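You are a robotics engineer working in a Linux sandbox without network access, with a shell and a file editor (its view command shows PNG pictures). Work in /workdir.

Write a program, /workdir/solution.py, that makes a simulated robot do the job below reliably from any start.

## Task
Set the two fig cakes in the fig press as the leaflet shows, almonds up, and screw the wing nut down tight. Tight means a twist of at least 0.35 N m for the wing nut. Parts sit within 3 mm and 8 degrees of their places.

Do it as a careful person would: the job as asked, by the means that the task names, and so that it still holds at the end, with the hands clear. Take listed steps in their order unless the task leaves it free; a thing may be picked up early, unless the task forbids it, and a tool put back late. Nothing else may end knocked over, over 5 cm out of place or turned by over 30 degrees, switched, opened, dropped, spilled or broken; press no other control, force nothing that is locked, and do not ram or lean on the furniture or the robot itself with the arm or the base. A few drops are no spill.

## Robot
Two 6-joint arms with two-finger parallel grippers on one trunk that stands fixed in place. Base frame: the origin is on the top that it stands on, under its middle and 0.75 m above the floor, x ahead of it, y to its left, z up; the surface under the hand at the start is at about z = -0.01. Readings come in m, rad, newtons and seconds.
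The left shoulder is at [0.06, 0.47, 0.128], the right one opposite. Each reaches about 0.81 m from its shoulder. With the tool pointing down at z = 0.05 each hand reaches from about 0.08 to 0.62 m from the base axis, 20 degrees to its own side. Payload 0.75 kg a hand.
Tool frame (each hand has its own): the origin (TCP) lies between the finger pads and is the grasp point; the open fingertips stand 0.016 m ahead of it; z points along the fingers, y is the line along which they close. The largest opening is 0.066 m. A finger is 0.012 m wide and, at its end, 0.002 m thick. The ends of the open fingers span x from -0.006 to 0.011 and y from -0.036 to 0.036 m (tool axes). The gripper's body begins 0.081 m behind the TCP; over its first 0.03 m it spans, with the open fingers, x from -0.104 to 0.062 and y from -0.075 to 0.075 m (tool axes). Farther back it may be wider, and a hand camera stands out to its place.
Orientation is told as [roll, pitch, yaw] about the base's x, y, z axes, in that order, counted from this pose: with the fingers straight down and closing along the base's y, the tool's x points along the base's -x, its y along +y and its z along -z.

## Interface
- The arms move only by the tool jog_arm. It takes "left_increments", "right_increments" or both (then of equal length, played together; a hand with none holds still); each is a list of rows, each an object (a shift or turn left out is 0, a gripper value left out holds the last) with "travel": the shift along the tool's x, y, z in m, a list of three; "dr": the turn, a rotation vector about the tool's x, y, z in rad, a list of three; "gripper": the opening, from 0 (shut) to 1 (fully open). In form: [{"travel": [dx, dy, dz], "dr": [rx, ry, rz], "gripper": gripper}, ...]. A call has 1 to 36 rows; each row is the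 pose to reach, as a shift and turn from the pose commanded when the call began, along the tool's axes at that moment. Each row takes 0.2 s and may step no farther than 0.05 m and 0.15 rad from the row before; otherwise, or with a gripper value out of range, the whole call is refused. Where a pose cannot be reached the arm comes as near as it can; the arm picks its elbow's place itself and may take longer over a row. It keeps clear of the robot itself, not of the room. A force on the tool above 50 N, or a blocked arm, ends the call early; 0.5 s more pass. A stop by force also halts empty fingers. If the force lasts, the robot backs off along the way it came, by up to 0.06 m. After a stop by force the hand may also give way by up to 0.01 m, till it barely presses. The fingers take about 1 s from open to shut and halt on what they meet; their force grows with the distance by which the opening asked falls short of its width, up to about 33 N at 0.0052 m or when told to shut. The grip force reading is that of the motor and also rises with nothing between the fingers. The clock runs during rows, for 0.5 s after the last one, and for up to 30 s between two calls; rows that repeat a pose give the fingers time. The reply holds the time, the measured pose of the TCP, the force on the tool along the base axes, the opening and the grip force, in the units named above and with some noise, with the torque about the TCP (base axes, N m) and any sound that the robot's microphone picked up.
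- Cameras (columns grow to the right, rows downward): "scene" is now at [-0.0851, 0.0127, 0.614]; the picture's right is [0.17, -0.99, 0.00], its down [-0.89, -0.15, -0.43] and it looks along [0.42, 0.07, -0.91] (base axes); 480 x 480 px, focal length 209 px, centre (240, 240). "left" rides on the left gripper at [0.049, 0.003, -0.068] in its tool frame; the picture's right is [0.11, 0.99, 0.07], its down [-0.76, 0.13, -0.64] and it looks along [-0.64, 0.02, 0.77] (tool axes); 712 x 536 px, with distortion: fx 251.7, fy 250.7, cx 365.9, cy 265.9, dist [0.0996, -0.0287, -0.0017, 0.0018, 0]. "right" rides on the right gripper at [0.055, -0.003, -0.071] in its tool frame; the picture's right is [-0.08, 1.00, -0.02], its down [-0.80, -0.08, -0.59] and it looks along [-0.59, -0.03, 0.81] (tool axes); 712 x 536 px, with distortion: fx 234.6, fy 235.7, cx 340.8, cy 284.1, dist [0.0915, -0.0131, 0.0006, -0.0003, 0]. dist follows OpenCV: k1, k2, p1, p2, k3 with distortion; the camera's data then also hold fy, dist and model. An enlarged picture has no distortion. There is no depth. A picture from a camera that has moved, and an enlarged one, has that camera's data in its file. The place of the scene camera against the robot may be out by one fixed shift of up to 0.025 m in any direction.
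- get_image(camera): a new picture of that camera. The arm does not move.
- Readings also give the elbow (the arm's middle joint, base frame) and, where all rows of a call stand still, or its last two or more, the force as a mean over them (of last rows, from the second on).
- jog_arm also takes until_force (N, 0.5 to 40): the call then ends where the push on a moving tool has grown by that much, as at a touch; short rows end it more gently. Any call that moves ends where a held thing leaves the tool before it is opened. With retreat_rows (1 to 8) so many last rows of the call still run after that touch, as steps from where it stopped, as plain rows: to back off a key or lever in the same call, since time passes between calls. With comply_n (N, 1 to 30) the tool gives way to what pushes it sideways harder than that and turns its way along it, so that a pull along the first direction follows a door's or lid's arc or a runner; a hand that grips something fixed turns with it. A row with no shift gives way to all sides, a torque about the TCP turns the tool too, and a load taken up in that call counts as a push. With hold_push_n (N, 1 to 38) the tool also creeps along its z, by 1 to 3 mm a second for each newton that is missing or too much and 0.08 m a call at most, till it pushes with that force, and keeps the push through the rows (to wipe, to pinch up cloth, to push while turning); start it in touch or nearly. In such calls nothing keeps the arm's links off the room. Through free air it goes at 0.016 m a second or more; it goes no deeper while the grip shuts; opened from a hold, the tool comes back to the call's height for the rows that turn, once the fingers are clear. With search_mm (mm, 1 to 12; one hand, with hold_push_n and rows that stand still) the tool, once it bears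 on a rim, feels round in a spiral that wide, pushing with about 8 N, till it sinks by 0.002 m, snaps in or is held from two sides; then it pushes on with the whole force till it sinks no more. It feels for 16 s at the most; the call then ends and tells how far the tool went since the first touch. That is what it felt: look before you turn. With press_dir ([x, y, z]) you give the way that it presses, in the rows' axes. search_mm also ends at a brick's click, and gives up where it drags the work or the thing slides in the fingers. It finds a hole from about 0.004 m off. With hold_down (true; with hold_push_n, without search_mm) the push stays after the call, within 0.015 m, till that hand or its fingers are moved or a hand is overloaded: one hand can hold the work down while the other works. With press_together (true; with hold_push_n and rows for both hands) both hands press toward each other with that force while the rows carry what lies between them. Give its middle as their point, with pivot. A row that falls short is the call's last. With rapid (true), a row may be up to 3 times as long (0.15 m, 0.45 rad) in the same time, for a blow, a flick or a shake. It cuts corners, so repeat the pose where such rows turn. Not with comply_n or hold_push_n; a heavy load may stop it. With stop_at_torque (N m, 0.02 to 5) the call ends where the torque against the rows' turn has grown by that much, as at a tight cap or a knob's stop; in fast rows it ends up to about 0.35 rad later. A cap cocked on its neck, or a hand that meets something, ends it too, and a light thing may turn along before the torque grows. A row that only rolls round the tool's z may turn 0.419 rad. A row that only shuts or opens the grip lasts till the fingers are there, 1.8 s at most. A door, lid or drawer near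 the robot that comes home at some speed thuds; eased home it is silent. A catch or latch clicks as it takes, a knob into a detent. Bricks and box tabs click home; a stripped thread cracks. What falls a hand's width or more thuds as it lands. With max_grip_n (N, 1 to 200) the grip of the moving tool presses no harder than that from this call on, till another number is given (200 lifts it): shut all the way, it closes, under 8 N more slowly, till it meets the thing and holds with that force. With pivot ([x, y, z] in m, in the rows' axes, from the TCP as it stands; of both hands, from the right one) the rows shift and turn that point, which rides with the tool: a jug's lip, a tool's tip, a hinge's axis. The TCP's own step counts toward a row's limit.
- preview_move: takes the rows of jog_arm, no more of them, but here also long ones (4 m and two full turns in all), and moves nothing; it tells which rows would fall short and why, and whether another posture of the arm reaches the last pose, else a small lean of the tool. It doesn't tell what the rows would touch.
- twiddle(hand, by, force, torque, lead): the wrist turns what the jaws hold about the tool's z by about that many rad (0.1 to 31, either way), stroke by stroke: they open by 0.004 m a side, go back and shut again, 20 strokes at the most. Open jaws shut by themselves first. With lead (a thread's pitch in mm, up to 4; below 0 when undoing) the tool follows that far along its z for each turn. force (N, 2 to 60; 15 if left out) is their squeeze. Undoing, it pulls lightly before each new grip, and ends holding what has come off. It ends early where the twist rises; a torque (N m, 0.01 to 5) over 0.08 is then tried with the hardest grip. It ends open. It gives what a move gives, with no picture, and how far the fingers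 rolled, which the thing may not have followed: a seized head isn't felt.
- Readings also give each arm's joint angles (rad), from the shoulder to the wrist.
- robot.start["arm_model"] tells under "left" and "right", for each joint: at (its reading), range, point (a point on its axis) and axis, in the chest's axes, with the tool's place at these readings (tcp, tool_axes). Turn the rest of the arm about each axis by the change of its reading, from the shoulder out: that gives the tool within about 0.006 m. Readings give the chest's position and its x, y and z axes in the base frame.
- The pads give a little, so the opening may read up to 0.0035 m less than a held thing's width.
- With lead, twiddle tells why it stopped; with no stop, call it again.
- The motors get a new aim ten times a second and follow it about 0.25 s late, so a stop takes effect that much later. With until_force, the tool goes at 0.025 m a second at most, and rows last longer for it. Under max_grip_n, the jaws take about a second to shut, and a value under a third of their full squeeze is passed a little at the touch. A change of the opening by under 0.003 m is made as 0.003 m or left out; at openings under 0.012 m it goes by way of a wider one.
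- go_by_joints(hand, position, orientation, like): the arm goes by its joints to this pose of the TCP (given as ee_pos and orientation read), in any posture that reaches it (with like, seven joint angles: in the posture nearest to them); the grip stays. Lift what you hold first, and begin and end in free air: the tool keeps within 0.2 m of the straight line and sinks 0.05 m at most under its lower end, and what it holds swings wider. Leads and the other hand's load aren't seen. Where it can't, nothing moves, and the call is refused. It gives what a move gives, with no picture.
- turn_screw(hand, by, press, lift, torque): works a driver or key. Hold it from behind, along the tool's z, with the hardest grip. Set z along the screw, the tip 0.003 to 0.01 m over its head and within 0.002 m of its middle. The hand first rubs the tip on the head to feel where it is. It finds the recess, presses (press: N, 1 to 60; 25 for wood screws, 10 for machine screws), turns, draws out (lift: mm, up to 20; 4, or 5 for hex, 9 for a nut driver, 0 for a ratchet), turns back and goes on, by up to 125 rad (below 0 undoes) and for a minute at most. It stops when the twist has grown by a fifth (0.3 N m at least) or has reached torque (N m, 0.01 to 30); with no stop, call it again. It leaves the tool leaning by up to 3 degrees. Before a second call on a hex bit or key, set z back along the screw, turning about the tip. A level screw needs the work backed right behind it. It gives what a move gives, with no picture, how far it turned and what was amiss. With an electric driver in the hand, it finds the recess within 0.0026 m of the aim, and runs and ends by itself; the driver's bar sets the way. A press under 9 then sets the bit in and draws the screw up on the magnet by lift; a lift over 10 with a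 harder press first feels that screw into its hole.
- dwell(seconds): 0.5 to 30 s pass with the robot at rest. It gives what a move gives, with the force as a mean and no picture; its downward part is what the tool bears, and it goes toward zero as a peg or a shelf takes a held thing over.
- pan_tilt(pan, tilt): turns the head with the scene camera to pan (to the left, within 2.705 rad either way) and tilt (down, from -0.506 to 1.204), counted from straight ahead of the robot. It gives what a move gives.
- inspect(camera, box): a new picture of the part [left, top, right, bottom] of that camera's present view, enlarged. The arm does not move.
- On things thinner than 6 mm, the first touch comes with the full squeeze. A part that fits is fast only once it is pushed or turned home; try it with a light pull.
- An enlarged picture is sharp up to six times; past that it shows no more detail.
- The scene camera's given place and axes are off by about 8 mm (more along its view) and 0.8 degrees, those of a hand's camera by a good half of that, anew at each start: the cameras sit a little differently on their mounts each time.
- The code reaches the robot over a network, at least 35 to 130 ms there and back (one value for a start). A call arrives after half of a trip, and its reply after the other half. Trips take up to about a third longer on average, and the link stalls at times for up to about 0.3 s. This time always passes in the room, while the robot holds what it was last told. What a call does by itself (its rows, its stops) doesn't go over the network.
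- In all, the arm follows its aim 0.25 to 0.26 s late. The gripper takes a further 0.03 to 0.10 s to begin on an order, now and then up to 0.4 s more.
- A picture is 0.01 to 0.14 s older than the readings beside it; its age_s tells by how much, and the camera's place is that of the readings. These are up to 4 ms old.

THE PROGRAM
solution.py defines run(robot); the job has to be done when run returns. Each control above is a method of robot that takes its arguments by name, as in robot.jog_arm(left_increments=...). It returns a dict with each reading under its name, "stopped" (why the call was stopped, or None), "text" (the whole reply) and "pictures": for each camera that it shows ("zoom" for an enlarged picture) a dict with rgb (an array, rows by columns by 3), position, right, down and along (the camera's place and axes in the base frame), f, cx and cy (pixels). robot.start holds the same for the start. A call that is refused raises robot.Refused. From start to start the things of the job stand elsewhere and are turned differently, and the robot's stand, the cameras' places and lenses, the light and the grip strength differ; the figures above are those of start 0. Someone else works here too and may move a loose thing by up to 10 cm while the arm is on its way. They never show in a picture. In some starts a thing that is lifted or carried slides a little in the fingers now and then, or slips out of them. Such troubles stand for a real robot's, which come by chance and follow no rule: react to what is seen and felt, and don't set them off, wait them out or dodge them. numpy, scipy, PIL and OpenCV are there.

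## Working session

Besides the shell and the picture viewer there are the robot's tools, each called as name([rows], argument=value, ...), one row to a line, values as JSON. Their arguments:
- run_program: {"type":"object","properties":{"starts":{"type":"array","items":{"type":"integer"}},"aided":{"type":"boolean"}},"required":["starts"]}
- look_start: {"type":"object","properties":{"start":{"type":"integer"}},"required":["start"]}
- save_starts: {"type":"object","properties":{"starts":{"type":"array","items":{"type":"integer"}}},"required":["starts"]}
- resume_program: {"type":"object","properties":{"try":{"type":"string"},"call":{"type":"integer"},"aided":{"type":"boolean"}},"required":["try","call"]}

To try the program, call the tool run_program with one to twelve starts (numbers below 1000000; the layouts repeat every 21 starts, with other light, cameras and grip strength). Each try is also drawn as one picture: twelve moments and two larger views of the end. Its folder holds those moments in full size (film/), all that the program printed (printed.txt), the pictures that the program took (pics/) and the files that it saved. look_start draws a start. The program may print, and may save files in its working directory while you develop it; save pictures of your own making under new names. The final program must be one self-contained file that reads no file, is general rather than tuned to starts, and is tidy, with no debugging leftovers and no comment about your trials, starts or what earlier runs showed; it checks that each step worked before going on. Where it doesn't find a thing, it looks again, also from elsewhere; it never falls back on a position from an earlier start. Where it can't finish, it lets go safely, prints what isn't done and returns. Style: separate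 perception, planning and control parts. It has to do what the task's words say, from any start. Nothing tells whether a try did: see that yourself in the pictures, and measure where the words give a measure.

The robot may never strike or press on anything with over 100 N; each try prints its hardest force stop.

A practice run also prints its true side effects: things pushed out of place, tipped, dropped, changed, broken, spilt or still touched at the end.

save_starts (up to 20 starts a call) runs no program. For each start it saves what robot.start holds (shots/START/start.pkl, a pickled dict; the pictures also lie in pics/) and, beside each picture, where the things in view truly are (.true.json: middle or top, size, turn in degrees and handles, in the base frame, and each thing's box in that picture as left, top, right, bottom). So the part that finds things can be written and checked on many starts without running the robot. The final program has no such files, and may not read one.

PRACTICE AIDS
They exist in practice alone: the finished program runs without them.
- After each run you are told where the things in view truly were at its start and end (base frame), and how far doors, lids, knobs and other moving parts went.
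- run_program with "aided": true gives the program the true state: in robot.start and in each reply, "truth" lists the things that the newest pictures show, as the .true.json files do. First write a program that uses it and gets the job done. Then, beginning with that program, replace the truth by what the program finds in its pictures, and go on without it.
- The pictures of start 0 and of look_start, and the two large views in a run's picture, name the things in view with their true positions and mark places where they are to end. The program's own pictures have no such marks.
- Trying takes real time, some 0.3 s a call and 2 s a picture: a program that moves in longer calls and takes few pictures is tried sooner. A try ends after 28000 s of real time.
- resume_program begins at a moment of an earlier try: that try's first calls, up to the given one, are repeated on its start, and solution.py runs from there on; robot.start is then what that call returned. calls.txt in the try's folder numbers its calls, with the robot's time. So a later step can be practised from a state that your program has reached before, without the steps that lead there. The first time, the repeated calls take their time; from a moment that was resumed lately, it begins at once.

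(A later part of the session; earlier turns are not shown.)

```bash
cd /workdir && cat src/20_views.py src/25_fit.py src/27_search.py
```

```text
# ======================================================================================
# Perception: pictures and self-calibration
# ======================================================================================

class View:
    """A picture with its lens and its camera's pose (x right, y down, z along the view)."""

    def __init__(self, picture, frame=None):
        self.rgb = np.ascontiguousarray(picture["rgb"], dtype=np.uint8)
        self.size = np.array(self.rgb.shape[1::-1])
        self.focal = np.array([picture["f"], picture.get("fy", picture["f"])])
        self.centre = np.array([picture["cx"], picture["cy"]]) - 0.5
        self.dist = np.array(picture.get("dist", np.zeros(5)), float)
        left, _, right = np.linalg.svd(np.stack([picture[k] for k in ("right", "down", "along")], 1))
        self.told = pose(picture["position"], left @ right)
        self.frame = self.told if frame is None else frame
        self.riders = []

    @property
    def eye(self):
        return self.frame[:3, 3]

    @cached_property
    def slopes(self):
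        """How the colours change from pixel to pixel, to the right and downward."""
        light = blur(np.log(self.rgb.astype(np.float32) + 20), 1.0)
        return [cv2.Sobel(light, -1, dx, 1 - dx, scale=1 / 8) for dx in (1, 0)]

    def project(self, points):
        """Pixels of points, and whether they lie in the picture."""
        local = (points - self.eye) @ self.frame[:3, :3]
        flat = local[..., :2] / np.maximum(local[..., 2:], 1e-3)
        seen = local[..., 2] > 0.01
        if self.dist.any():
            x, y = flat[..., 0], flat[..., 1]
            k1, k2, p1, p2 = self.dist[:4]
            rr = np.minimum(x * x + y * y, 2.6)
            seen &= rr < 2.6
            gain = 1 + rr * (k1 + k2 * rr)
            flat = np.stack([x * gain + 2 * p1 * x * y + p2 * (rr + 2 * x * x),
                             y * gain + 2 * p2 * x * y + p1 * (rr + 2 * y * y)], axis=-1)
        pixels = self.centre + self.focal * flat
        return pixels, seen & np.all((pixels > 1) & (pixels < self.size - 2), axis=-1)

    def sample(self, points):
        """Colours at a grid of points, and where they are in the picture."""
        pixels, seen = self.project(points)
        return cv2.remap(self.rgb, pixels.astype(np.float32), None, cv2.INTER_LINEAR), seen


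def stretched(camera, squash):
    """A camera's pose as seen from a squashed thing, were all space stretched to undo the squash."""
    return pose(camera[:3, 3] / squash, squash[:, None] * camera[:3, :3])


def meet_level(frame, rays, height):
    """Where rays, given in a camera's frame, meet a level plane."""
    rays = rays @ frame[:3, :3].T
    return frame[:3, 3] + rays * (height - frame[2, 3]) / rays[..., 2:]


def blur(image, sigma):
    return cv2.GaussianBlur(image, (0, 0), sigma)


class TopView:
    """Pictures laid out on a level plane, one cell to the mm; rows run along x."""

    CORNER = np.array([-0.2, -0.65])
    SHAPE = (1000, 1400)
    WAYS = 8

    def __init__(self, views, height):
        self.views, self.height, self.frame = views, height, views[0].frame
        grid = self.points(np.stack(np.indices(self.SHAPE), axis=-1))
        self.rgb = np.zeros(self.SHAPE + (3,), np.uint8)
        self.source = np.zeros(self.SHAPE, np.uint8)
        for number, view in enumerate(views, 1):
            rows, columns = 10 * np.array(np.nonzero(view.project(grid[::10, ::10])[1]))
            if len(rows):
                part = np.s_[max(rows.min() - 20, 0):rows.max() + 20,
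                             max(columns.min() - 20, 0):columns.max() + 20]
                colours, seen = view.sample(grid[part])
                self.rgb[part][seen] = colours[seen]
                self.source[part][seen] = number

    def points(self, cells):
        level = np.full(cells.shape[:-1] + (1,), self.height)
        return np.concatenate([self.CORNER + MM * cells, level], axis=-1)

    def rays(self, cells):
        return carry(inverse(self.frame), self.points(cells))

    @cached_property
    def edges(self):
        """How strong an edge runs through each cell, for each of WAYS directions."""
        light = blur(np.log(self.rgb.astype(np.float32) + 20), 0.8)
        dx, dy = [cv2.Sobel(light, -1, 1 - rows, rows, scale=1 / 8) for rows in (1, 0)]
        cos, sin = np.sum(dy * dy - dx * dx, axis=-1), -2 * np.sum(dx * dy, axis=-1)
        step, way = np.hypot(cos, sin) ** 0.5, np.arctan2(sin, cos) / 2
        seams = cv2.morphologyEx(self.source, cv2.MORPH_GRADIENT, np.ones((7, 7))) > 0
        strength = ~seams * step / (step + 0.04)
        return [strength * np.cos(way - k * np.pi / self.WAYS) ** 8 for k in range(self.WAYS)]


def grain(rgb, usable):
    """The fine pattern of a picture, evened out in brightness and contrast."""
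    weight = usable.astype(np.float32)
    light = np.log(rgb.astype(np.float32) + 10).mean(axis=-1)

    def mean(image, sigma):
        return blur(image * weight, sigma) / (blur(weight, sigma) + 1e-4)

    fine = mean(light, 0.9) - mean(light, 4)
    return weight * fine / np.sqrt(mean(fine * fine, 5) + 0.003 ** 2)


def match_patches(pattern, usable, reference, reach, half):
    """Finds patches of one pattern in another: their cells in both, and each match's sharpness."""
    margin = half + reach
    whole = cv2.blur(usable.astype(np.float32), (2 * half + 1,) * 2) > 0.9
    found = []
    for i, j in margin + 20 * np.argwhere(whole[margin:-margin:20, margin:-margin:20]):
        fit = cv2.matchTemplate(reference[i - margin:i + margin + 1, j - margin:j + margin + 1],
                                pattern[i - half:i + half + 1, j - half:j + half + 1],
                                cv2.TM_CCOEFF_NORMED)
        a, b = np.unravel_index(fit.argmax(), fit.shape)
        if fit[a, b] < 0.3 or min(a, b) == 0 or max(a, b) == 2 * reach:
            continue
        c = fit[a - 1:a + 2, b - 1:b + 2].astype(float)
        mixed = (c[0, 2] + c[2, 0] - c[0, 0] - c[2, 2]) / 4
        bend = np.array([[2 * c[1, 1] - c[0, 1] - c[2, 1], mixed],
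                         [mixed, 2 * c[1, 1] - c[1, 0] - c[1, 2]]])
        if np.linalg.eigvalsh(bend)[0] > 1e-3:
            peak = np.linalg.solve(bend, [(c[2, 1] - c[0, 1]) / 2, (c[1, 2] - c[1, 0]) / 2])
            found.append(((i, j), np.clip(peak, -1, 1) + (i + a - reach, j + b - reach),
                          np.linalg.cholesky(bend / 0.25).T))
    return [np.array(column, float) for column in zip(*found)]


class Calibration:
    """The arms' errors, the cameras' true mounts and the table's height.

    They are fitted so that the table's grain, as the hand cameras see it from several
    postures, falls on the grain that the scene camera sees.
    """

    SCENE_SPREAD = [15 * MM] * 3 + [0.7 * DEG] * 3 + [8 * MM]
    JOINT_SPREAD = [2 * DEG, 0.6 * DEG, 0.6 * DEG, 4 * DEG, 2 * DEG, 2 * DEG]
    FOOT_SPREAD = [2.5 * MM, 2.5 * MM, 1 * MM, 0.4 * DEG, 0.4 * DEG]
    MOUNT_SPREAD = [4 * MM] * 3 + [0.3 * DEG] * 3
    USUAL_TABLE = -0.006

    def __init__(self, arms, scene_views):
        self.arms = arms
        self.spread = np.array(self.SCENE_SPREAD + 2 * (self.JOINT_SPREAD + self.FOOT_SPREAD + self.MOUNT_SPREAD))
        self.errors = np.zeros(len(self.spread))
        self.top = TopView(scene_views, self.USUAL_TABLE)
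        self.reference = grain(self.top.rgb, self.top.source > 0)
        self.told_mounts, self.mounts = {}, {}
        self.shots = []
        self.matches = {}

    @property
    def table(self):
        return self.USUAL_TABLE + self.errors[6]

    @property
    def scene_camera(self):
        return self.top.frame @ pose(self.errors[:3], turn(self.errors[3:6]))

    def _arm_errors(self, hand):
        return self.errors[7:].reshape(2, -1)[HANDS.index(hand)]

    def true_arm(self, hand):
        """The kinematics that lead from the read angles to the tool's true pose."""
        return self.arms[hand].with_errors(*np.split(self._arm_errors(hand)[:11], [6, 9]))

    def mount(self, hand):
        """The hand camera's true pose in the tool's frame."""
        error = self._arm_errors(hand)[11:]
        return self.mounts[hand] @ pose(error[:3], turn(error[3:]))

    def hand_camera(self, hand, angles):
        return self.true_arm(hand).tool(angles) @ self.mount(hand)

    def angles_at(self, hand, view):
        """The read joint angles at a picture; its camera's axes are finer than the readings."""
        return self.arms[hand].solve(view.told @ inverse(self.told_mounts[hand]))

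    def add(self, hand, shots):
        """Takes in a hand's pictures, each with its joint angles; tells in how many the table was known again."""
        angles, view = shots[0]
        self.told_mounts.setdefault(hand, inverse(self.arms[hand].tool(angles)) @ view.told)
        self.mounts.setdefault(hand, self.told_mounts[hand])
        self.shots += [(hand, self.angles_at(hand, view), view) for _, view in shots]
        for swing in np.array([0, 5, -5, 0]) * DEG:
            for index in range(len(self.shots) - len(shots), len(self.shots)):
                reach, swing = (20, 0.0) if self.matched(hand) >= 2 else (60, swing)
                if index not in self.matches and self._match(index, reach, 26, 2.5, 0.2, swing):
                    self._solve()
                    self._match(index, 6, 18, 1.2, 0.45)
                    self._solve()
        return self.matched(hand)

    def matched(self, hand):
        return sum(self.shots[index][0] == hand for index in self.matches)

    def polish(self):
        """Pins each camera's place by its open fingers, matches all pictures anew, and fits again."""
        fingers = Thing("fingers", hand_shape(OPENING)[:2], pose())
        for number, hand in enumerate(HANDS):
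            views = [view for owner, _, view in self.shots if owner == hand][:4]
            for view in views:
                view.frame = self.mount(hand)
            seen = fit(fingers, views, freedom(level=1 * MM, height=1 * MM))
            if seen.quality > 0.3:
                self.mounts[hand] = shifted(self.mount(hand), -seen.position)
                self._arm_errors(hand)[11:] = 0
                self.spread[7:].reshape(2, -1)[number, 11:14] = 0.15 * MM
        self._solve()
        for index in range(len(self.shots)):
            self._match(index, 5, 18, 0.9, 0.4)
        self._solve()

    def _match(self, index, reach, half, tolerance, share, swing=0.0):
        hand, angles, view = self.shots[index]
        frame = self.hand_camera(hand, angles)
        view.frame = pose(frame[:3, 3], about(2, swing) @ frame[:3, :3])
        cells = np.stack(np.indices(np.array(TopView.SHAPE) // 4), axis=-1) * 4 + 1.5
        ground = meet_level(self.scene_camera, self.top.rays(cells), self.table)
        pixels, seen = view.project(ground)
        seen &= unit(view.eye - ground)[..., 2] > 0.55
        size = TopView.SHAPE[::-1]
        laid = cv2.remap(view.rgb, cv2.resize(pixels.astype(np.float32), size), None, cv2.INTER_LINEAR)
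        seen = cv2.resize(seen.astype(np.float32), size) > 0.99
        light = laid.max(axis=-1)
        usable = seen & (cv2.erode(light, np.ones((7, 7))) > 0.55 * np.percentile(light[seen], 80))
        self.matches.pop(index, None)
        found = match_patches(grain(laid, usable), usable, self.reference, reach, half)
        if not found or len(found[0]) < 25:
            return False
        own, known, sharpness = found
        agree = cv2.findHomography(own, known, cv2.RANSAC, tolerance, maxIters=5000)[1][:, 0] > 0
        if agree.sum() < max(25, share * len(own)):
            return False
        ground = meet_level(self.scene_camera, self.top.rays(own[agree]), self.table)
        self.matches[index] = (carry(inverse(view.frame), ground),
                               self.top.rays(known[agree]), sharpness[agree])
        return True

    def _misses(self, scaled):
        self.errors = scaled * self.spread
        scene, out = self.scene_camera, []
        for index, (own, known, sharpness) in self.matches.items():
            camera = self.hand_camera(*self.shots[index][:2])
            miss = meet_level(camera, own, self.table) - meet_level(scene, known, self.table)
            miss = np.einsum("nij,nj->ni", sharpness, miss[:, :2]).ravel() / (0.3 * MM)
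            out.append(0.3 * miss / (1 + miss * miss) ** 0.25)
        return np.concatenate(out + [scaled])

    def _solve(self):
        result = least_squares(self._misses, self.errors / self.spread, max_nfev=40, ftol=1e-5)
        self.errors = result.x * self.spread


# ======================================================================================
# Perception: fitting a shape to the edges in pictures
# ======================================================================================

def find_edges(view, pixels, normals, reach, most=6):
    """Colour steps across each outline point: their offsets in pixels and strengths, 0 to 1."""
    offsets = np.arange(-int(reach) - 2, int(reach) + 3)
    spots = (pixels[:, None] + offsets[:, None] * normals[:, None]).astype(np.float32)
    dx, dy = [cv2.remap(slope, spots, None, cv2.INTER_LINEAR) for slope in view.slopes]
    nx, ny = normals[:, 0, None, None], normals[:, 1, None, None]
    across = np.linalg.norm(dx * nx + dy * ny, axis=-1)
    along = np.linalg.norm(dy * nx - dx * ny, axis=-1)[:, 1:-1]
    before, here, after = across[:, :-2], across[:, 1:-1], across[:, 2:]
    step = np.maximum(here - 1.5 * along, 0) * (here > before) * (here >= after)
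    places = offsets[1:-1] + np.clip(0.5 * (before - after) / (before - 2 * here + after - 1e-9), -1, 1)
    best = np.argsort(-step, axis=1)[:, :most]
    step = np.take_along_axis(step, best, axis=1)
    return np.take_along_axis(places, best, axis=1), step / (step + 0.015)


def outline_evidence(thing, view, others, reach, spacing):
    """For each outline point in sight: how it moves with the thing, and the edges found near it.

    Moves are a shift, a turn and a growth about the thing's middle. Offsets are in m.
    """
    points, tangents = thing.outline(view.eye, spacing)
    seen = view.project(points)[1]
    for other in others:
        seen &= ~other.hides(points, view.eye)
    for rider in view.riders:
        seen &= ~rider.hides(points, view.eye, 0.8)
    points, tangents = points[seen], tangents[seen]
    if len(points) < 4:
        return None
    pixels = view.project(points)[0]
    flow = (view.project(points[:, None] + 1e-5 * np.eye(3))[0] - pixels[:, None]) / 1e-5
    normals = unit(np.einsum("ni,nij->nj", tangents, flow))[:, ::-1] * (1, -1)
    push = np.einsum("nij,nj->ni", flow, normals)
    pixel = 1 / np.linalg.norm(push, axis=1)
    push, arms = unit(push), points - thing.middle()
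    moves = np.column_stack([push, np.cross(arms, push), np.sum(arms * push, axis=1)])
    places, strengths = find_edges(view, pixels, normals, max(reach / np.median(pixel), 3))
    return moves, places * pixel[:, None], strengths, pixel


def moved(thing, step):
    middle = thing.middle()
    rotation, growth = turn(step[3:6]), 1 + step[6]
    position = middle + step[:3] + growth * rotation @ (thing.position - middle)
    return replace(thing, frame=pose(position, rotation @ thing.frame[:3, :3]),
                   scale=thing.scale * growth)


def best_random_step(moves, places, strengths, home, width, tolerance, rng):
    """Searches, with shrinking random steps, for the step that lays most points on edges."""
    best = np.zeros(moves.shape[1])
    span = np.abs(places).max() + 3 * tolerance
    marks = np.linspace(-span, span, 161)
    for shrink, count in ((1.0, 3000), (0.45, 800), (0.2, 800), (0.1, 400)):
        blurred = tolerance * (0.4 + 1.2 * shrink)
        table = np.max(strengths[..., None] * np.exp(
            -0.5 * ((places[..., None] - marks) / blurred) ** 2), axis=1)
        steps = np.vstack([best, best + width * shrink * rng.normal(size=(count, len(best)))])
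        slots = np.clip((steps @ moves.T + span) * (80 / span) + 0.5, 0, 160).astype(int)
        scores = table[np.arange(len(table)), slots].mean(axis=1)
        best = steps[np.argmax(scores - 0.002 * np.sum((steps - home) ** 2, axis=1))]
    return best


def fit(thing, views, freedom, others=(), points=350, in_sight=0.15):
    """Moves a thing until its outline lies on the pictures' edges.

    Each row of freedom is a likely error of the first guess: a shift, a turn and a growth.
    The quality of the result is the share of its outline that edges bear out.
    """
    rng = np.random.default_rng(0)
    others = [other for other in others if other is not thing]
    spacing = max(len(thing.outline(views[0].eye, 2.0)[0]) * 2.0 / points, 0.5)
    points = len(thing.outline(views[0].eye, spacing)[0])
    doubt = np.linalg.norm(freedom * ([1] * 3 + [0.7 * thing.radius()] * 4), axis=1).max()
    gone, quality = np.zeros(len(freedom)), 0.0
    for width in (1.0, 0.35, 0.12, 0.0, 0.0):
        found = [outline_evidence(thing, view, others, 3 * width * doubt + 1.2 * MM, spacing)
                 for view in views]
        if not any(found):
            return replace(thing, quality=0.0)
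        moves, places, strengths, pixel = joined([part for part in found if part])
        moves, step = moves @ freedom.T, np.zeros(len(freedom))
        fine = np.hypot(0.6 * pixel, 0.15 * MM)
        if width:
            tolerance = max(0.3 * width * doubt, np.median(fine))
            step = best_random_step(moves, places, strengths, -gone, width, tolerance, rng)
        for loose in (2.0, 1.5, 1.0, 1.0) if width < 0.2 else ():
            misses = places - (moves @ step)[:, None]
            support = strengths * np.exp(-0.5 * (misses / (loose * fine[:, None])) ** 2)
            miss = np.take_along_axis(misses, support.argmax(axis=1)[:, None], axis=1)[:, 0]
            weighted = moves.T * support.max(axis=1) / fine ** 2 * 0.3
            step = step + np.linalg.solve(weighted @ moves + np.eye(len(step)),
                                          weighted @ miss - gone - step)
            quality = support.max(axis=1).sum() / max(len(miss), in_sight * points)
        thing, gone = moved(thing, step @ freedom), gone + step
    return replace(thing, quality=quality)


def freedom(level=0.0, height=0.0, tilt=0.0, yaw=0.0, growth=0.0):
    rows = np.diag([level, level, height, tilt, tilt, yaw, growth])
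    return rows[rows.any(axis=1)]


def along_sight(thing, camera, length):
    """The freedom of a thing to be nearer to a camera, or farther from it."""
    return np.append(length * unit(thing.middle() - camera[:3, 3]), np.zeros(4))


# ======================================================================================
# Perception: searching the table for a thing
# ======================================================================================

def spread_edges(top, cells):
    """The top view's edges, widened by so many cells, less what is usual around them."""
    disc = cv2.getStructuringElement(cv2.MORPH_ELLIPSE, (2 * int(cells / 2) + 1,) * 2)
    wide = [blur(cv2.dilate(edges, disc), 0.4 * cells) for edges in top.edges]
    return np.array([edges - 0.7 * cv2.blur(edges, (int(10 * cells),) * 2) for edges in wide])


def likely_places(top, poses, area, stride):
    """Slides a thing, in each of some poses, over an area; the best places, block by block."""
    eye, found = top.frame[:3, 3], []
    edges = spread_edges(top, stride / MM * (eye[2] - top.height) / (eye[2] - poses[0].position[2]))
    lines = [np.arange(low, high, stride) for low, high in np.transpose(area)]
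    blocks = [np.array_split(line, len(line) // 64 + 1) for line in lines]
    for xs, ys, thing in itertools.product(*blocks, poses):
        centre = np.array([xs.mean(), ys.mean(), 0])
        points, tangents = thing.outline(eye - centre, 2.2 * stride / MM)
        gain = (eye[2] - top.height) / (eye[2] - points[:, 2:])
        rays = points + centre - eye
        flat = tangents - rays * tangents[:, 2:] / rays[:, 2:]
        ways = np.round(np.arctan2(flat[:, 1], flat[:, 0]) * top.WAYS / np.pi).astype(int) % top.WAYS
        rows, columns = [
            np.clip((eye[i] + gain * (line + points[:, i, None] - eye[i]) - top.CORNER[i]) / MM + 0.5,
                    0, top.SHAPE[i] - 1).astype(int) for i, line in enumerate((xs, ys))]
        cells = ((ways[:, None] * top.SHAPE[0] + rows) * top.SHAPE[1])[:, :, None] + columns[:, None]
        scores = edges.take(cells).mean(axis=0)
        for _ in range(2):
            i, j = np.unravel_index(scores.argmax(), scores.shape)
            found.append((scores[i, j], thing, (xs[i], ys[j], 0)))
            scores[max(i - 8, 0):i + 9, max(j - 8, 0):j + 9] = -1
    for score, thing, place in sorted(found, key=lambda item: -item[0]):
        yield replace(thing, frame=shifted(thing.frame, place), quality=score)


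def overlap(a, b):
    """Whether two things would have to stand in one another."""
    def holds(one, other):
        middle = one.inward(other.middle())
        return any(np.max(solid.planes[0] @ middle - solid.planes[1]) < 1 for solid in one.solids)

    return holds(a, b) or holds(b, a)


def views_of(thing, views):
    points = np.vstack([thing.outline(views[0].eye, 10.0)[0], thing.middle()])
    return [view for view in views if view.project(points)[1].any()] or views[:1]


def search(top, models, area, known=(), tries=5, growth=0.0, depth=0.0, settle=None):
    """Looks for any of some models, each resting at x = y = 0, under all turns; best first.

    settle, if given, moves a first guess along the line of sight onto what lies under it.
    """
    radius = models[0].radius()
    stride = max(1.5 * MM, 0.042 * radius + 0.6 * MM)
    poses = []
    for model in models:
        period = PERIODS[model.kind] if abs(model.frame[2, 2]) > 0.99 else 2 * np.pi
        yaws = np.linspace(0, period, int(period * radius / (1.7 * stride)) + 1, endpoint=False)
        poses += [model.at(frame) for frame in pose(rotation=about(2, yaws)) @ model.frame]
    guesses = []
    for guess in likely_places(top, poses, area, stride):
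        guess = settle(guess, top.frame[:3, 3]) if settle else guess
        near = [other for other in guesses if np.linalg.norm(other.middle() - guess.middle()) < radius / 2]
        if not near and not any(overlap(guess, other) for other in known):
            guesses.append(guess)
        if len(guesses) == tries:
            break
    doubt = freedom(level=0.7 * stride, yaw=stride / radius, growth=growth)
    found = [fit(guess, views_of(guess, top.views), np.vstack([doubt, along_sight(guess, top.frame, depth)]),
                 known, points=200, in_sight=0.6) for guess in guesses]
    return sorted(found, key=lambda thing: -thing.quality)
```

```bash
cd /workdir && cat exp/debug.py exp/n1.py; cat build.sh; cat tools/brief.py 2>/dev/null || ls; ls
```

```text
# ---- development harness ----
import pickle, time, sys, traceback, functools
np.set_printoptions(precision=1, suppress=True, linewidth=200)
DBG = dict(n=0, calls=0, depth=0, fits=[], t0=time.time())
def log(*a): print('%4d' % DBG['calls'], ' ' * DBG['depth'], *a, flush=True)
def dpose(a, b):
    return 'd=%s r=%s' % ((b.middle() - a.middle()) / MM, turn_vector(b.frame[:3, :3] @ a.frame[:3, :3].T) / DEG)
def ddraw(v, t, others):
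    im = (255 * (v.rgb[..., ::-1] / 255.) ** 0.8).astype(np.uint8).copy()
    p, _ = t.outline(v.eye, max(1.0, t.radius() / MM / 25)); px, s = v.project(p)
    for o in list(others) + v.riders: s &= ~o.hides(p, v.eye)
    for u in px[s]: cv2.circle(im, tuple(int(x) for x in np.round(u * 16)), 18, (0, 255, 0), -1, cv2.LINE_AA, 4)
    return im
def lean_view(v):
    w = copy.copy(v); w.__dict__.pop('slopes', None); w.rgb = cv2.imencode('.jpg', v.rgb, [1, 95])[1]; return w
def state(arm, tag):
    log(tag, 'tool', arm.tool[:3, 3] / MM, 'miss', arm.miss() / MM, 'q6 %.0f' % (arm.angles[5] / DEG), 'lag %.1f' % ((arm.aim - arm.angles)[5] / DEG), 'F', arm.reading('force'), 'T', arm.reading('wrist_torque').round(2).tolist(), 'w %.1f' % (arm.width / MM))
def nut_truth(robot, hand):
    r = robot.get_image(camera=hand); T = r['truth']
    T = T if isinstance(T, list) else sum((v if isinstance(v, list) else v.get('things', []) for v in T.values() if isinstance(v, (list, dict))), [])
    log('TRUTH', [(t['name'][-4:], t['centre'], t['yaw'], t['tilt'], t['foot_top_z']) for t in T if t['name'] in ('wing nut', 'press base', 'brass washer')])
def install():
    G = globals(); fit0 = fit
    def fit1(thing, views, freedom, others=(), **k):
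        out = fit0(thing, views, freedom, others, **k)
        if views[0].size[0] > 500 and thing.kind != 'fingers' and not k:
            DBG['n'] += 1
            log('fit#%d %s q=%.2f %s' % (DBG['n'], thing.kind, out.quality, dpose(thing, out)))
            cv2.imwrite('f%03d.jpg' % DBG['n'], np.hstack([cv2.resize(ddraw(v, out, [o for o in others if o is not thing]), (712, 536)) for v in views]))
            DBG['fits'].append((DBG['n'], copy.copy(thing), [lean_view(v) for v in views], freedom, [copy.copy(o) for o in others if o is not thing], copy.copy(out)))
        return out
    G['fit'] = fit1
    def wrap_(cls, name, before=None, after=None):
        if not hasattr(cls, name): return
        f = getattr(cls, name)
        def g(self, *a, **k):
            if before: log(name, before(self, *a, **k))
            DBG['depth'] += 1
            try: r = f(self, *a, **k)
            finally: DBG['depth'] -= 1
            if after: log(name, '->', after(self, r))
            return r
        setattr(cls, name, g)
    TR = []
    def trace(self, r):
        s = ' '.join('%.0f:%.1f/%.1f/%.0f' % t for t in TR); TR.clear(); return '%s | %s F=%s' % ('' if r is None else np.round(r / MM, 1), s, self.reading('force'))
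    s0 = Arm.slide
    def s1(self, *a, **k):
        s0(self, *a, **k); m = self.miss() / MM; TR.append((self.goal[2, 3] / MM, np.hypot(*m[:2]), -m[2], self.reading('force')[2]))
    Arm.slide = s1
    for n in ('approach', 'press_down', 'rise', 'wiggle'): wrap_(Arm, n, None, trace)
    wrap_(Calibration, 'polish', None, lambda s, r: '%s %s %s' % ([len(s.matches[i][0]) if i in s.matches else 0 for i in range(len(s.shots))], *[s._arm_errors(h)[:6] / DEG for h in HANDS]))
    wrap_(Arm, 'twist', None, lambda a, r: 'z %.1f miss %s q6 %.0f Fz %.0f Tz %.2f w %.1f' % (a.tool[2, 3] / MM, a.miss() / MM, a.angles[5] / DEG, a.reading('force')[2], a.reading('wrist_torque')[2], a.width / MM))
    wrap_(Arm, 'grip', None, lambda s, r: 'w=%.1f f=%s' % (s.width / MM, s.reading('finger_force')))
    wrap_(Planner, 'next_move', None, lambda s, m: '%s cost %.1f lean %.0f w %.1f to %s' % (m.hand, m.cost, np.degrees(np.arccos(-m.grasp.frame[2, 2])) * np.sign(m.grasp.frame[2, 0]), m.grasp.width / MM, m.seat.frame[:3, 3] / MM))
    wrap_(Job, 'fill', lambda s, step, x: '======== %s %s  t=%.0f cpu=%.0f' % (step[0], x, time.time() - DBG['t0'], time.process_time()) + checkpoint(s, '%s%d' % (step[0], x)))
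    wrap_(Job, 'screw', lambda s, *a: checkpoint(s, 'screw', a))
    wrap_(Job, 'recover', lambda s, *a: 'TROUBLE %r %s' % (sys.exc_info()[1] or a, ' '.join('%.0f:%.1f/%.1f/%.0f' % t for t in TR)))
    wrap_(Job, 'see_load', None, lambda s, r: [(a.load.middle() / MM, a.load.frame[:3, 2] / DEG, 'w', a.width / MM) for a in s.arms.values() if a.load])
    wrap_(Job, 'aim_at_seat', None, lambda s, r: r.frame[:3, 3] / MM)
    for n in ('prepare', 'survey'):
        wrap_(Job, n, None, lambda s, r: 'scale %.3f table %.1f ' % (s.world.scale, s.world.table / MM) + ', '.join('%s %s t%.0f q%.2f' % (t.kind, np.round(t.middle() / MM).astype(int), tilt_of(t.frame) / DEG, t.quality) for t in s.world.things[3:]))
def checkpoint(job, name, extra=None):
    j = copy.copy(job); j.arms = {h: copy.copy(a) for h, a in job.arms.items()}; j.cameras = copy.copy(job.cameras); j.cameras.robot = None
    for a in j.arms.values(): a.robot = None
    c = j.cameras.calibration = copy.copy(job.cameras.calibration); c.shots = c.matches = c.reference = None
    c.top = View(dict(job.cameras.lenses['scene'], rgb=np.zeros((2, 2, 3))), c.top.frame)
    import io
    class P(pickle.Pickler):
        def persistent_id(self, o): return o.__name__ if isinstance(o, type) and globals().get(o.__name__) is o else None
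    with open('ck_%s.pkl' % name, 'wb') as f: P(f).dump((j, [e for e in extra or () if not isinstance(e, Arm)], DBG['calls']))
    return ''
def ddump(o, name):
    class P(pickle.Pickler):
        def persistent_id(self, o): return o.__name__ if isinstance(o, type) and globals().get(o.__name__) is o else None
    with open(name, 'wb') as f: P(f).dump(o)
def dload(name):
    class U(pickle.Unpickler):
        def persistent_load(self, n): return globals()[n]
    return U(open(name, 'rb')).load()
def restore(robot, name):
    job, extra, DBG['calls'] = dload(name); job.cameras.robot = robot
    for a in job.arms.values(): a.robot = robot
    return job, extra
class Spy:
    def __init__(self, robot): self.r = robot; self.start = robot.start; self.Refused = robot.Refused; self.scene = []
    def __getattr__(self, n):
        def f(**k):
            DBG['calls'] += 1; r = getattr(self.r, n)(**k)
            if k.get('camera') == 'scene':
                for p in r['pictures'].values(): self.scene.append((DBG['calls'], dict(p, rgb=cv2.imencode('.jpg', np.ascontiguousarray(p['rgb'], dtype=np.uint8), [1, 96])[1])))
            odd = {key: v for key, v in r.items() if v and ('sound' in key or 'heard' in key or key == 'stopped' or 'short' in key)}
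            if odd: log('!!', n, odd)
            return r
        return f
Job.SETBACKS = 4
def main(robot): run_plain(robot)
run_plain = run
def run(robot):
    out = sys.stdout; sys.stdout = open('out.txt', 'w'); install(); spy = Spy(robot); pickle.dump({k: v for k, v in robot.start.items() if k != 'pictures'}, open('start.pkl', 'wb'))
    try: main(spy)
    except Exception: traceback.print_exc(file=sys.stdout)
    finally:
        log('end t=%.0f cpu=%.0f' % (time.time() - DBG['t0'], time.process_time())); ddump((DBG['fits'], spy.scene), 'fits.pkl'); sys.stdout = out
        print(''.join(l[:160].rstrip() + '\n' for l in open('out.txt').readlines()[-3:]))
def main(robot):
    job, (seat, tool) = restore(robot, '/workdir/runs/015_start8/ck_screw.pkl'); arm = [a for a in job.arms.values() if a.load][0]
    seat.frame = raised(seat.frame, 11.3 * .945 * MM); tool = raised(tool, 11.3 * .945 * MM - job.fall(arm, tool, replace(seat, frame=raised(seat.frame, -11.3 * .945 * MM))))
    arm.press_down(raised(tool, -1.5 * MM), 8 * MM); job.check(arm, job.let_go(arm), seat)
    t0 = job.tighten
    def t1(self, arm):
        nut_truth(robot, arm.hand)
        for job.TIGHT in (0.3, 0.45, 0.6, 0.8, 1.0, 1.3, 1.7):
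            t0(arm); nut_truth(robot, arm.hand)
        return True
    Job.tighten = t1
    job.screw(); nut_truth(robot, arm.hand)
#!/bin/bash
cd /workdir; cat src/*.py "$@" > solution.py; python3 -m py_compile solution.py
"""condensed log: python3 tools/brief.py RUN [from-call [to-call]]"""
import sys,re
lo=int(sys.argv[2]) if len(sys.argv)>2 else 0; hi=int(sys.argv[3]) if len(sys.argv)>3 else 1e9
L=open('/workdir/runs/%s/out.txt'%sys.argv[1]).read().split('\n'); out=[]; n=0
for i,l in enumerate(L):
    m=re.match(r'\s*(\d+)\s+(.*)',l)
    if m: n=int(m[1]); l=m[2]
    if not lo<=n<=hi: continue
    l=re.sub(r'\[ +','[',re.sub(r' +',' ',l))
    if l.startswith('fit#'):
        if re.match(r'\s*%d\s+fit#'%n,L[i+1]): continue
        out.append(re.sub(r'fit#(\d+) (\w\w\w)\w* q=0(\S+) .*',r'#\1\2\3',l))
    elif l.startswith('fill'): out.append('\n%d '%n+l.split('= ')[1].split(' t=')[0].upper())
    elif l.startswith('next_move'):
        if 'fit#' in L[i-1]: out.append(re.sub(r'next_move -> (\w)\w* cost (\S+) lean (\S+) .*',r'<\1 c\2 l\3>',l))
    elif l.startswith('grip'): out.append(l.split()[2])
    elif l.startswith('press_down'): out.append('down'+l.split()[2])
    elif l.startswith('recover'): out.append('\n   !!%d %s'%(n,l[25:110]))
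    elif l.startswith(('approach','rise','see_load','aim_at','survey','prepare','polish','Setback')): pass
    elif m or not l.startswith((' ','Traceback')): out.append('{'+l[:200]+'}')
print(*out)
__pycache__
build.sh
exp
pics
runs
shots
solution.py
src
start0
tools
```

```bash
cd /workdir && ls runs | tail -30; grep -n "twist\|TRUTH\|grip" runs/019_start8/out.txt | tail -150 | cut -c1-220
```

```text
003_start1
005_start0
006_start0
006_start4
006_start9
007_start10
007_start8
007_start9
008_start8
009_start8
010_start19
011_start5
011_start8
012_start5
012_start8
013_start1
013_start2
013_start5
013_start8
014_start1
014_start2
014_start5
014_start8
015_start2
015_start5
015_start8
016_start8
017_start8
018_start8
019_start8
55: 995   twist -> z 153.1 miss [ 0.7 -0.  -1.5] q6 80 Fz 5 Tz 0.03 w 17.5
56: 997   twist -> z 150.6 miss [0.5 0.1 1. ] q6 -100 Fz 3 Tz -0.01 w 65.5
59:1001   grip -> w=17.3 f=24.9
60:1002   twist -> z 153.2 miss [ 0.1  0.  -2.2] q6 80 Fz 6 Tz 0.09 w 17.3
61:1004   twist -> z 149.6 miss [ 0.3 -0.4  1.4] q6 -100 Fz -0 Tz -0.02 w 66.1
64:1011   grip -> w=17.5 f=25.7
66:1012   twist -> z 152.2 miss [0. 0. 0.] q6 -38 Fz -1 Tz -0.23 w 17.5
67:1013   TRUTH [('base', [0.221, 0.061, 0.072], -95.0, 0, [-0.007, 0.152]), ('sher', [0.22, 0.062, 0.131], 59.0, 0, [0.129, 0.134]), (' nut', [0.221, 0.061, 0.146], 149.0, 0, [0.134, 0.158])]
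68:1014   grip -> w=17.5 f=25.6
69:1015   twist -> z 152.2 miss [ 0. -0. -1.] q6 -39 Fz -4 Tz -0.12 w 17.5
70:1016   twist -> z 152.2 miss [ 0. -0. -2.] q6 -39 Fz -0 Tz -0.14 w 17.5
71:1017   twist -> z 152.2 miss [ 0.2  0.3 -3. ] q6 -39 Fz 4 Tz -0.10 w 17.5
72:1018   twist -> z 152.2 miss [ 0.   0.6 -4. ] q6 -39 Fz 6 Tz -0.06 w 17.5
73:1019   twist -> z 152.2 miss [ 0.   0.7 -5. ] q6 -38 Fz 6 Tz 0.15 w 17.5
74:1020   twist -> z 152.0 miss [-0.4  0.8 -5.8] q6 -38 Fz 7 Tz 0.22 w 17.5
75:1021   twist -> z 152.3 miss [-1.   1.4 -7.1] q6 -37 Fz 10 Tz 0.20 w 17.5
76:1022   twist -> z 152.3 miss [-1.1  1.4 -8.1] q6 -35 Fz 10 Tz 0.13 w 17.5
77:1023   twist -> z 152.3 miss [-1.1  1.4 -9.1] q6 -35 Fz 11 Tz 0.22 w 17.5
78:1024   twist -> z 152.2 miss [ -1.1   1.3 -10. ] q6 -33 Fz 12 Tz 0.17 w 17.5
79:1025   twist -> z 152.2 miss [ -1.    1.4 -11. ] q6 -32 Fz 8 Tz 0.14 w 17.5
80:1026   twist -> z 152.1 miss [ -1.    1.3 -11.9] q6 -32 Fz 13 Tz 0.24 w 17.5
81:1027   twist -> z 152.1 miss [ -1.1   1.4 -11.9] q6 -31 Fz 12 Tz 0.26 w 17.5
82:1028   twist -> z 152.1 miss [ -1.1   1.5 -12.9] q6 -30 Fz 13 Tz 0.18 w 17.6
83:1029   twist -> z 152.1 miss [ -1.1   1.4 -12.9] q6 -29 Fz 10 Tz 0.28 w 17.6
84:1030   twist -> z 152.1 miss [ -1.1   1.5 -13.9] q6 -28 Fz 10 Tz 0.28 w 17.6
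85:1031   twist -> z 152.1 miss [ -1.1   1.5 -14.9] q6 -27 Fz 13 Tz 0.28 w 17.6
86:1032   twist -> z 152.1 miss [ -1.1   1.6 -14.9] q6 -26 Fz 11 Tz 0.18 w 17.6
87:1033   twist -> z 152.1 miss [ -1.1   1.6 -15.9] q6 -25 Fz 12 Tz 0.26 w 17.6
88:1034   twist -> z 152.1 miss [ -1.2   1.7 -16.9] q6 -24 Fz 13 Tz 0.19 w 17.6
89:1035   twist -> z 152.1 miss [ -1.2   1.8 -17.9] q6 -23 Fz 18 Tz 0.28 w 17.6
90:1036   twist -> z 152.1 miss [ -1.2   1.8 -17.9] q6 -22 Fz 13 Tz 0.19 w 17.6
91:1037   twist -> z 152.1 miss [ -1.2   1.8 -17.9] q6 -21 Fz 12 Tz 0.33 w 17.6
92:1038   TRUTH [('base', [0.222, 0.059, 0.072], -96.0, 0, [-0.007, 0.152]), ('sher', [0.221, 0.06, 0.131], 59.0, 0, [0.129, 0.134]), (' nut', [0.222, 0.059, 0.146], 137.0, 0, [0.134, 0.158])]
93:1039   grip -> w=17.6 f=26.6
94:1040   twist -> z 152.0 miss [ -1.2   1.8 -18.8] q6 -20 Fz 15 Tz 0.21 w 17.6
95:1041   twist -> z 151.9 miss [ -1.    2.  -18.7] q6 -19 Fz 15 Tz 0.31 w 17.6
96:1042   twist -> z 151.9 miss [ -1.    2.1 -18.7] q6 -18 Fz 13 Tz 0.25 w 17.8
97:1043   twist -> z 151.8 miss [ -1.1   2.2 -19.6] q6 -17 Fz 17 Tz 0.29 w 17.8
98:1044   twist -> z 151.8 miss [ -1.2   2.3 -19.6] q6 -16 Fz 16 Tz 0.30 w 17.8
99:1045   twist -> z 151.8 miss [ -1.2   2.5 -19.6] q6 -15 Fz 19 Tz 0.25 w 18.0
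100:1046   twist -> z 151.9 miss [ -1.2   2.5 -19.7] q6 -14 Fz 17 Tz 0.25 w 18.0
101:1047   twist -> z 151.9 miss [ -1.2   2.7 -19.7] q6 -13 Fz 17 Tz 0.25 w 18.0
102:1048   twist -> z 151.8 miss [ -1.3   2.8 -19.6] q6 -12 Fz 18 Tz 0.22 w 18.2
103:1049   twist -> z 151.8 miss [ -1.3   3.  -19.6] q6 -11 Fz 20 Tz 0.20 w 18.2
104:1050   twist -> z 151.6 miss [ -1.3   3.1 -19.4] q6 -9 Fz 19 Tz 0.21 w 18.2
105:1051   twist -> z 151.5 miss [ -1.3   3.1 -19.3] q6 -8 Fz 14 Tz 0.22 w 18.2
106:1052   twist -> z 151.4 miss [ -1.3   3.2 -19.2] q6 -7 Fz 14 Tz 0.24 w 18.2
107:1053   twist -> z 151.4 miss [ -1.3   3.3 -19.2] q6 -6 Fz 14 Tz 0.17 w 18.2
108:1054   twist -> z 151.2 miss [ -1.2   3.3 -19. ] q6 -4 Fz 14 Tz 0.20 w 18.4
109:1055   twist -> z 151.1 miss [ -1.2   3.4 -18.9] q6 -3 Fz 14 Tz 0.20 w 18.4
110:1056   twist -> z 151.1 miss [ -1.1   3.4 -18.9] q6 -1 Fz 12 Tz 0.17 w 18.4
111:1057   twist -> z 151.1 miss [ -1.1   3.4 -19.9] q6 0 Fz 15 Tz 0.16 w 18.2
112:1058   twist -> z 151.0 miss [ -1.    3.6 -19.8] q6 1 Fz 15 Tz 0.13 w 18.2
113:1059   twist -> z 151.0 miss [ -1.    3.7 -19.8] q6 3 Fz 17 Tz 0.15 w 18.2
114:1060   twist -> z 150.8 miss [ -0.9   3.8 -19.6] q6 5 Fz 15 Tz 0.16 w 18.2
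115:1061   twist -> z 150.7 miss [ -0.9   3.8 -19.5] q6 6 Fz 15 Tz 0.11 w 18.2
116:1062   twist -> z 150.6 miss [ -0.8   3.9 -19.4] q6 8 Fz 14 Tz 0.10 w 18.0
117:1063   twist -> z 150.6 miss [ -0.7   3.9 -19.4] q6 9 Fz 15 Tz 0.11 w 18.0
118:1064   twist -> z 150.4 miss [ -0.8   4.1 -19.2] q6 11 Fz 14 Tz 0.11 w 17.8
119:1065   twist -> z 150.4 miss [ -0.7   4.2 -19.2] q6 13 Fz 15 Tz 0.15 w 17.8
120:1066   twist -> z 150.4 miss [ -0.7   4.3 -19.2] q6 14 Fz 12 Tz 0.27 w 17.8
121:1067   twist -> z 150.4 miss [ -0.7   4.4 -20.2] q6 14 Fz 15 Tz 0.31 w 17.8
122:1068   twist -> z 150.4 miss [ -0.6   4.4 -20.2] q6 16 Fz 14 Tz 0.19 w 17.8
123:1069   twist -> z 150.4 miss [ -0.6   4.4 -20.2] q6 16 Fz 15 Tz 0.41 w 17.8
124:1070   twist -> z 150.4 miss [ -0.6   4.4 -20.2] q6 17 Fz 18 Tz 0.40 w 17.8
125:1071   twist -> z 150.4 miss [ -0.5   4.4 -20.2] q6 17 Fz 17 Tz 0.43 w 17.8
126:1072   twist -> z 150.4 miss [ -0.5   4.4 -20.2] q6 18 Fz 19 Tz 0.38 w 17.8
127:1073   twist -> z 150.4 miss [ -0.5   4.4 -20.2] q6 20 Fz 18 Tz 0.46 w 17.8
128:1074   TRUTH [('base', [0.222, 0.059, 0.072], -96.0, 0, [-0.007, 0.152]), ('sher', [0.222, 0.06, 0.131], 59.0, 0, [0.129, 0.134]), (' nut', [0.222, 0.059, 0.146], 128.0, 0, [0.134, 0.158])]
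129:1075   grip -> w=17.8 f=26.9
130:1076   twist -> z 150.4 miss [ -0.4   4.4 -20.2] q6 21 Fz 18 Tz 0.48 w 17.8
131:1077   twist -> z 150.4 miss [ -0.4   4.4 -20.2] q6 22 Fz 17 Tz 0.48 w 17.8
132:1078   twist -> z 150.4 miss [ -0.3   4.5 -20.2] q6 23 Fz 16 Tz 0.50 w 17.8
133:1079   twist -> z 150.4 miss [ -0.3   4.5 -20.2] q6 24 Fz 18 Tz 0.49 w 17.8
134:1080   twist -> z 150.4 miss [ -0.3   4.5 -20.2] q6 25 Fz 18 Tz 0.50 w 18.0
135:1081   twist -> z 150.4 miss [ -0.3   4.5 -20.2] q6 26 Fz 19 Tz 0.50 w 18.0
136:1082   twist -> z 150.5 miss [ -0.    4.4 -20.3] q6 27 Fz 18 Tz 0.51 w 18.0
137:1083   twist -> z 150.5 miss [ -0.    4.4 -20.3] q6 27 Fz 19 Tz 0.55 w 18.0
138:1084   twist -> z 150.5 miss [ -0.    4.4 -20.3] q6 28 Fz 18 Tz 0.56 w 18.0
139:1085   twist -> z 150.5 miss [  0.1   4.4 -20.3] q6 30 Fz 20 Tz 0.59 w 18.0
140:1086   twist -> z 150.4 miss [  0.1   4.4 -20.2] q6 31 Fz 18 Tz 0.64 w 18.0
141:1087   TRUTH [('base', [0.222, 0.059, 0.072], -96.0, 0, [-0.007, 0.152]), ('sher', [0.222, 0.06, 0.131], 58.0, 0, [0.129, 0.134]), (' nut', [0.222, 0.059, 0.146], 117.0, 0, [0.134, 0.158])]
142:1088   grip -> w=18.0 f=27.3
143:1089   twist -> z 150.4 miss [  0.1   4.4 -20.2] q6 33 Fz 19 Tz 0.63 w 18.0
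144:1090   twist -> z 150.4 miss [  0.1   4.5 -20.2] q6 33 Fz 18 Tz 0.68 w 18.0
145:1091   twist -> z 150.4 miss [  0.4   4.4 -20.2] q6 38 Fz 20 Tz 0.09 w 18.0
146:1092   twist -> z 150.5 miss [  0.5   4.5 -20.3] q6 41 Fz 18 Tz 0.05 w 18.0
147:1093   twist -> z 150.5 miss [  0.6   4.5 -20.3] q6 43 Fz 20 Tz 0.09 w 18.0
148:1094   twist -> z 150.5 miss [  0.7   4.4 -20.3] q6 47 Fz 20 Tz 0.08 w 17.8
149:1095   twist -> z 150.5 miss [  0.8   4.3 -20.3] q6 49 Fz 20 Tz 0.17 w 17.8
150:1096   twist -> z 150.6 miss [  0.8   4.3 -20.4] q6 49 Fz 18 Tz 0.63 w 18.0
151:1097   twist -> z 150.6 miss [  0.8   4.3 -20.4] q6 50 Fz 18 Tz 0.71 w 18.0
152:1098   twist -> z 150.6 miss [  0.7   4.3 -20.4] q6 51 Fz 19 Tz 0.79 w 18.2
153:1099   twist -> z 150.6 miss [  0.7   4.3 -20.4] q6 51 Fz 18 Tz 0.82 w 18.2
154:1100   TRUTH [('base', [0.222, 0.059, 0.072], -96.0, 0, [-0.007, 0.152]), ('sher', [0.222, 0.059, 0.131], 58.0, 0, [0.129, 0.134]), (' nut', [0.222, 0.059, 0.146], 96.0, 0, [0.134, 0.158])]
155:1101   grip -> w=18.2 f=27.4
156:1102   twist -> z 150.6 miss [  0.6   4.2 -20.4] q6 53 Fz 18 Tz 0.78 w 18.2
157:1103   twist -> z 150.6 miss [  0.5   4.2 -20.4] q6 54 Fz 17 Tz 0.84 w 18.4
158:1104   twist -> z 150.5 miss [  0.6   4.  -20.3] q6 59 Fz 18 Tz 0.19 w 18.2
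159:1105   twist -> z 150.4 miss [  0.9   3.5 -20.2] q6 63 Fz 15 Tz 0.10 w 17.8
160:1106   twist -> z 150.4 miss [  0.9   3.5 -20.2] q6 66 Fz 20 Tz 0.11 w 17.8
161:1107   twist -> z 150.4 miss [  1.    3.3 -20.2] q6 69 Fz 15 Tz 0.09 w 17.8
162:1108   twist -> z 150.4 miss [  1.    3.3 -20.2] q6 72 Fz 20 Tz 0.09 w 17.8
163:1109   twist -> z 150.4 miss [  1.1   3.2 -20.2] q6 75 Fz 20 Tz 0.10 w 17.8
164:1110   twist -> z 150.3 miss [  1.1   3.1 -20.1] q6 78 Fz 16 Tz 0.09 w 17.8
165:1111   twist -> z 150.3 miss [  1.2   3.  -20.1] q6 81 Fz 17 Tz 0.12 w 17.8
166:1112   twist -> z 150.1 miss [  1.1   3.  -19.9] q6 84 Fz 17 Tz 0.14 w 17.8
167:1113   twist -> z 150.1 miss [  1.1   2.9 -19.9] q6 87 Fz 15 Tz 0.14 w 17.8
168:1114   twist -> z 150.2 miss [  1.1   2.8 -20. ] q6 89 Fz 20 Tz 0.33 w 17.8
169:1115   twist -> z 150.3 miss [  1.    2.8 -20.1] q6 90 Fz 18 Tz 0.68 w 18.2
170:1116   twist -> z 150.3 miss [  0.8   2.8 -20.1] q6 91 Fz 16 Tz 0.73 w 18.2
171:1117   twist -> z 150.1 miss [  0.7   2.6 -19.9] q6 95 Fz 15 Tz 0.21 w 18.2
172:1118   twist -> z 150.4 miss [  0.6   2.5 -20.2] q6 99 Fz 18 Tz 0.15 w 17.8
173:1119   twist -> z 150.4 miss [  0.6   2.5 -20.2] q6 102 Fz 17 Tz 0.10 w 17.8
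174:1120   twist -> z 150.4 miss [  0.5   2.5 -20.2] q6 105 Fz 17 Tz 0.09 w 17.8
175:1121   twist -> z 150.3 miss [  0.5   2.4 -20.1] q6 108 Fz 20 Tz 0.14 w 17.8
176:1122   twist -> z 150.3 miss [  0.5   2.4 -20.1] q6 111 Fz 21 Tz 0.13 w 17.8
177:1123   twist -> z 150.3 miss [  0.4   2.3 -20.1] q6 114 Fz 19 Tz 0.12 w 17.8
178:1124   twist -> z 150.3 miss [  0.4   2.3 -20.1] q6 117 Fz 18 Tz 0.08 w 17.8
179:1125   twist -> z 150.3 miss [  0.3   2.3 -20.1] q6 120 Fz 19 Tz 0.15 w 17.8
180:1126   twist -> z 150.5 miss [  0.3   2.3 -20.3] q6 121 Fz 18 Tz 0.50 w 17.8
181:1127   twist -> z 150.3 miss [  0.    2.5 -20.1] q6 122 Fz 15 Tz 0.69 w 18.2
182:1128   twist -> z 150.3 miss [ -0.2   2.6 -20.1] q6 123 Fz 15 Tz 0.71 w 18.4
183:1129   twist -> z 150.3 miss [ -0.4   2.7 -20.1] q6 124 Fz 15 Tz 0.82 w 18.5
184:1130   twist -> z 150.3 miss [ -0.4   2.7 -20.1] q6 125 Fz 17 Tz 0.71 w 18.5
185:1131   twist -> z 150.2 miss [ -0.9   2.5 -20. ] q6 131 Fz 20 Tz 0.15 w 18.0
186:1132   twist -> z 150.1 miss [ -1.    2.5 -19.9] q6 134 Fz 16 Tz 0.11 w 17.8
187:1133   twist -> z 150.1 miss [ -1.    2.5 -19.9] q6 136 Fz 16 Tz 0.17 w 17.8
188:1134   twist -> z 150.2 miss [ -1.1   2.4 -20. ] q6 139 Fz 19 Tz 0.30 w 17.8
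189:1135   twist -> z 150.4 miss [ -1.1   2.5 -20.2] q6 139 Fz 15 Tz 0.75 w 17.8
190:1136   twist -> z 150.3 miss [ -1.1   2.5 -20.1] q6 140 Fz 16 Tz 0.79 w 18.0
191:1137   twist -> z 150.2 miss [ -1.2   2.5 -20. ] q6 140 Fz 17 Tz 0.94 w 18.0
192:1138   twist -> z 150.2 miss [ -1.2   2.6 -20. ] q6 141 Fz 15 Tz 0.98 w 18.2
193:1139   twist -> z 150.2 miss [ -1.3   2.6 -20. ] q6 141 Fz 17 Tz 1.09 w 18.2
194:1140   TRUTH [('base', [0.223, 0.058, 0.072], -96.0, 0, [-0.007, 0.152]), ('sher', [0.223, 0.058, 0.131], 58.0, 0, [0.129, 0.134]), (' nut', [0.223, 0.058, 0.146], 8.0, 0, [0.133, 0.158])]
195:1141   grip -> w=18.2 f=27.7
196:1142   twist -> z 150.2 miss [ -1.3   2.6 -20. ] q6 142 Fz 17 Tz 1.14 w 18.2
197:1143   twist -> z 150.2 miss [ -1.3   2.6 -20. ] q6 143 Fz 17 Tz 1.22 w 18.2
198:1144   twist -> z 150.2 miss [ -1.4   2.6 -20. ] q6 143 Fz 20 Tz 1.43 w 18.4
199:1145   TRUTH [('base', [0.223, 0.058, 0.072], -96.0, 0, [-0.007, 0.152]), ('sher', [0.223, 0.058, 0.131], 57.0, 0, [0.129, 0.134]), (' nut', [0.223, 0.058, 0.146], 7.0, 0, [0.133, 0.158])]
200:1146   grip -> w=18.4 f=28.3
201:1147   twist -> z 150.2 miss [ -1.4   2.6 -20. ] q6 145 Fz 17 Tz 1.48 w 18.4
202:1148   twist -> z 150.2 miss [ -1.2   2.8 -20. ] q6 148 Fz 17 Tz 1.12 w 18.4
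203:1149   twist -> z 150.2 miss [ -1.2   2.8 -20. ] q6 148 Fz 18 Tz 1.48 w 18.4
204:1150   twist -> z 150.3 miss [ -1.2   2.9 -20.1] q6 149 Fz 20 Tz 1.53 w 18.4
205:1151   twist -> z 150.4 miss [ -1.    3.3 -20.2] q6 153 Fz 19 Tz 1.08 w 18.5
206:1152   twist -> z 150.3 miss [ -1.    3.7 -20.1] q6 156 Fz 18 Tz 1.07 w 18.4
207:1153   twist -> z 150.2 miss [ -1.    3.7 -20. ] q6 157 Fz 19 Tz 1.39 w 18.4
208:1154   TRUTH [('base', [0.223, 0.056, 0.072], -106.0, 0, [-0.007, 0.152]), ('sher', [0.223, 0.057, 0.131], 47.0, 0, [0.129, 0.134]), (' nut', [0.223, 0.056, 0.146], -7.0, 0, [0.133, 0.158])]
210:1161  TRUTH [('base', [0.224, 0.058, 0.072], -107.0, 0, [-0.007, 0.152]), ('sher', [0.225, 0.058, 0.131], 47.0, 0, [0.129, 0.134]), (' nut', [0.224, 0.058, 0.146], -7.0, 0, [0.134, 0.158])]
```

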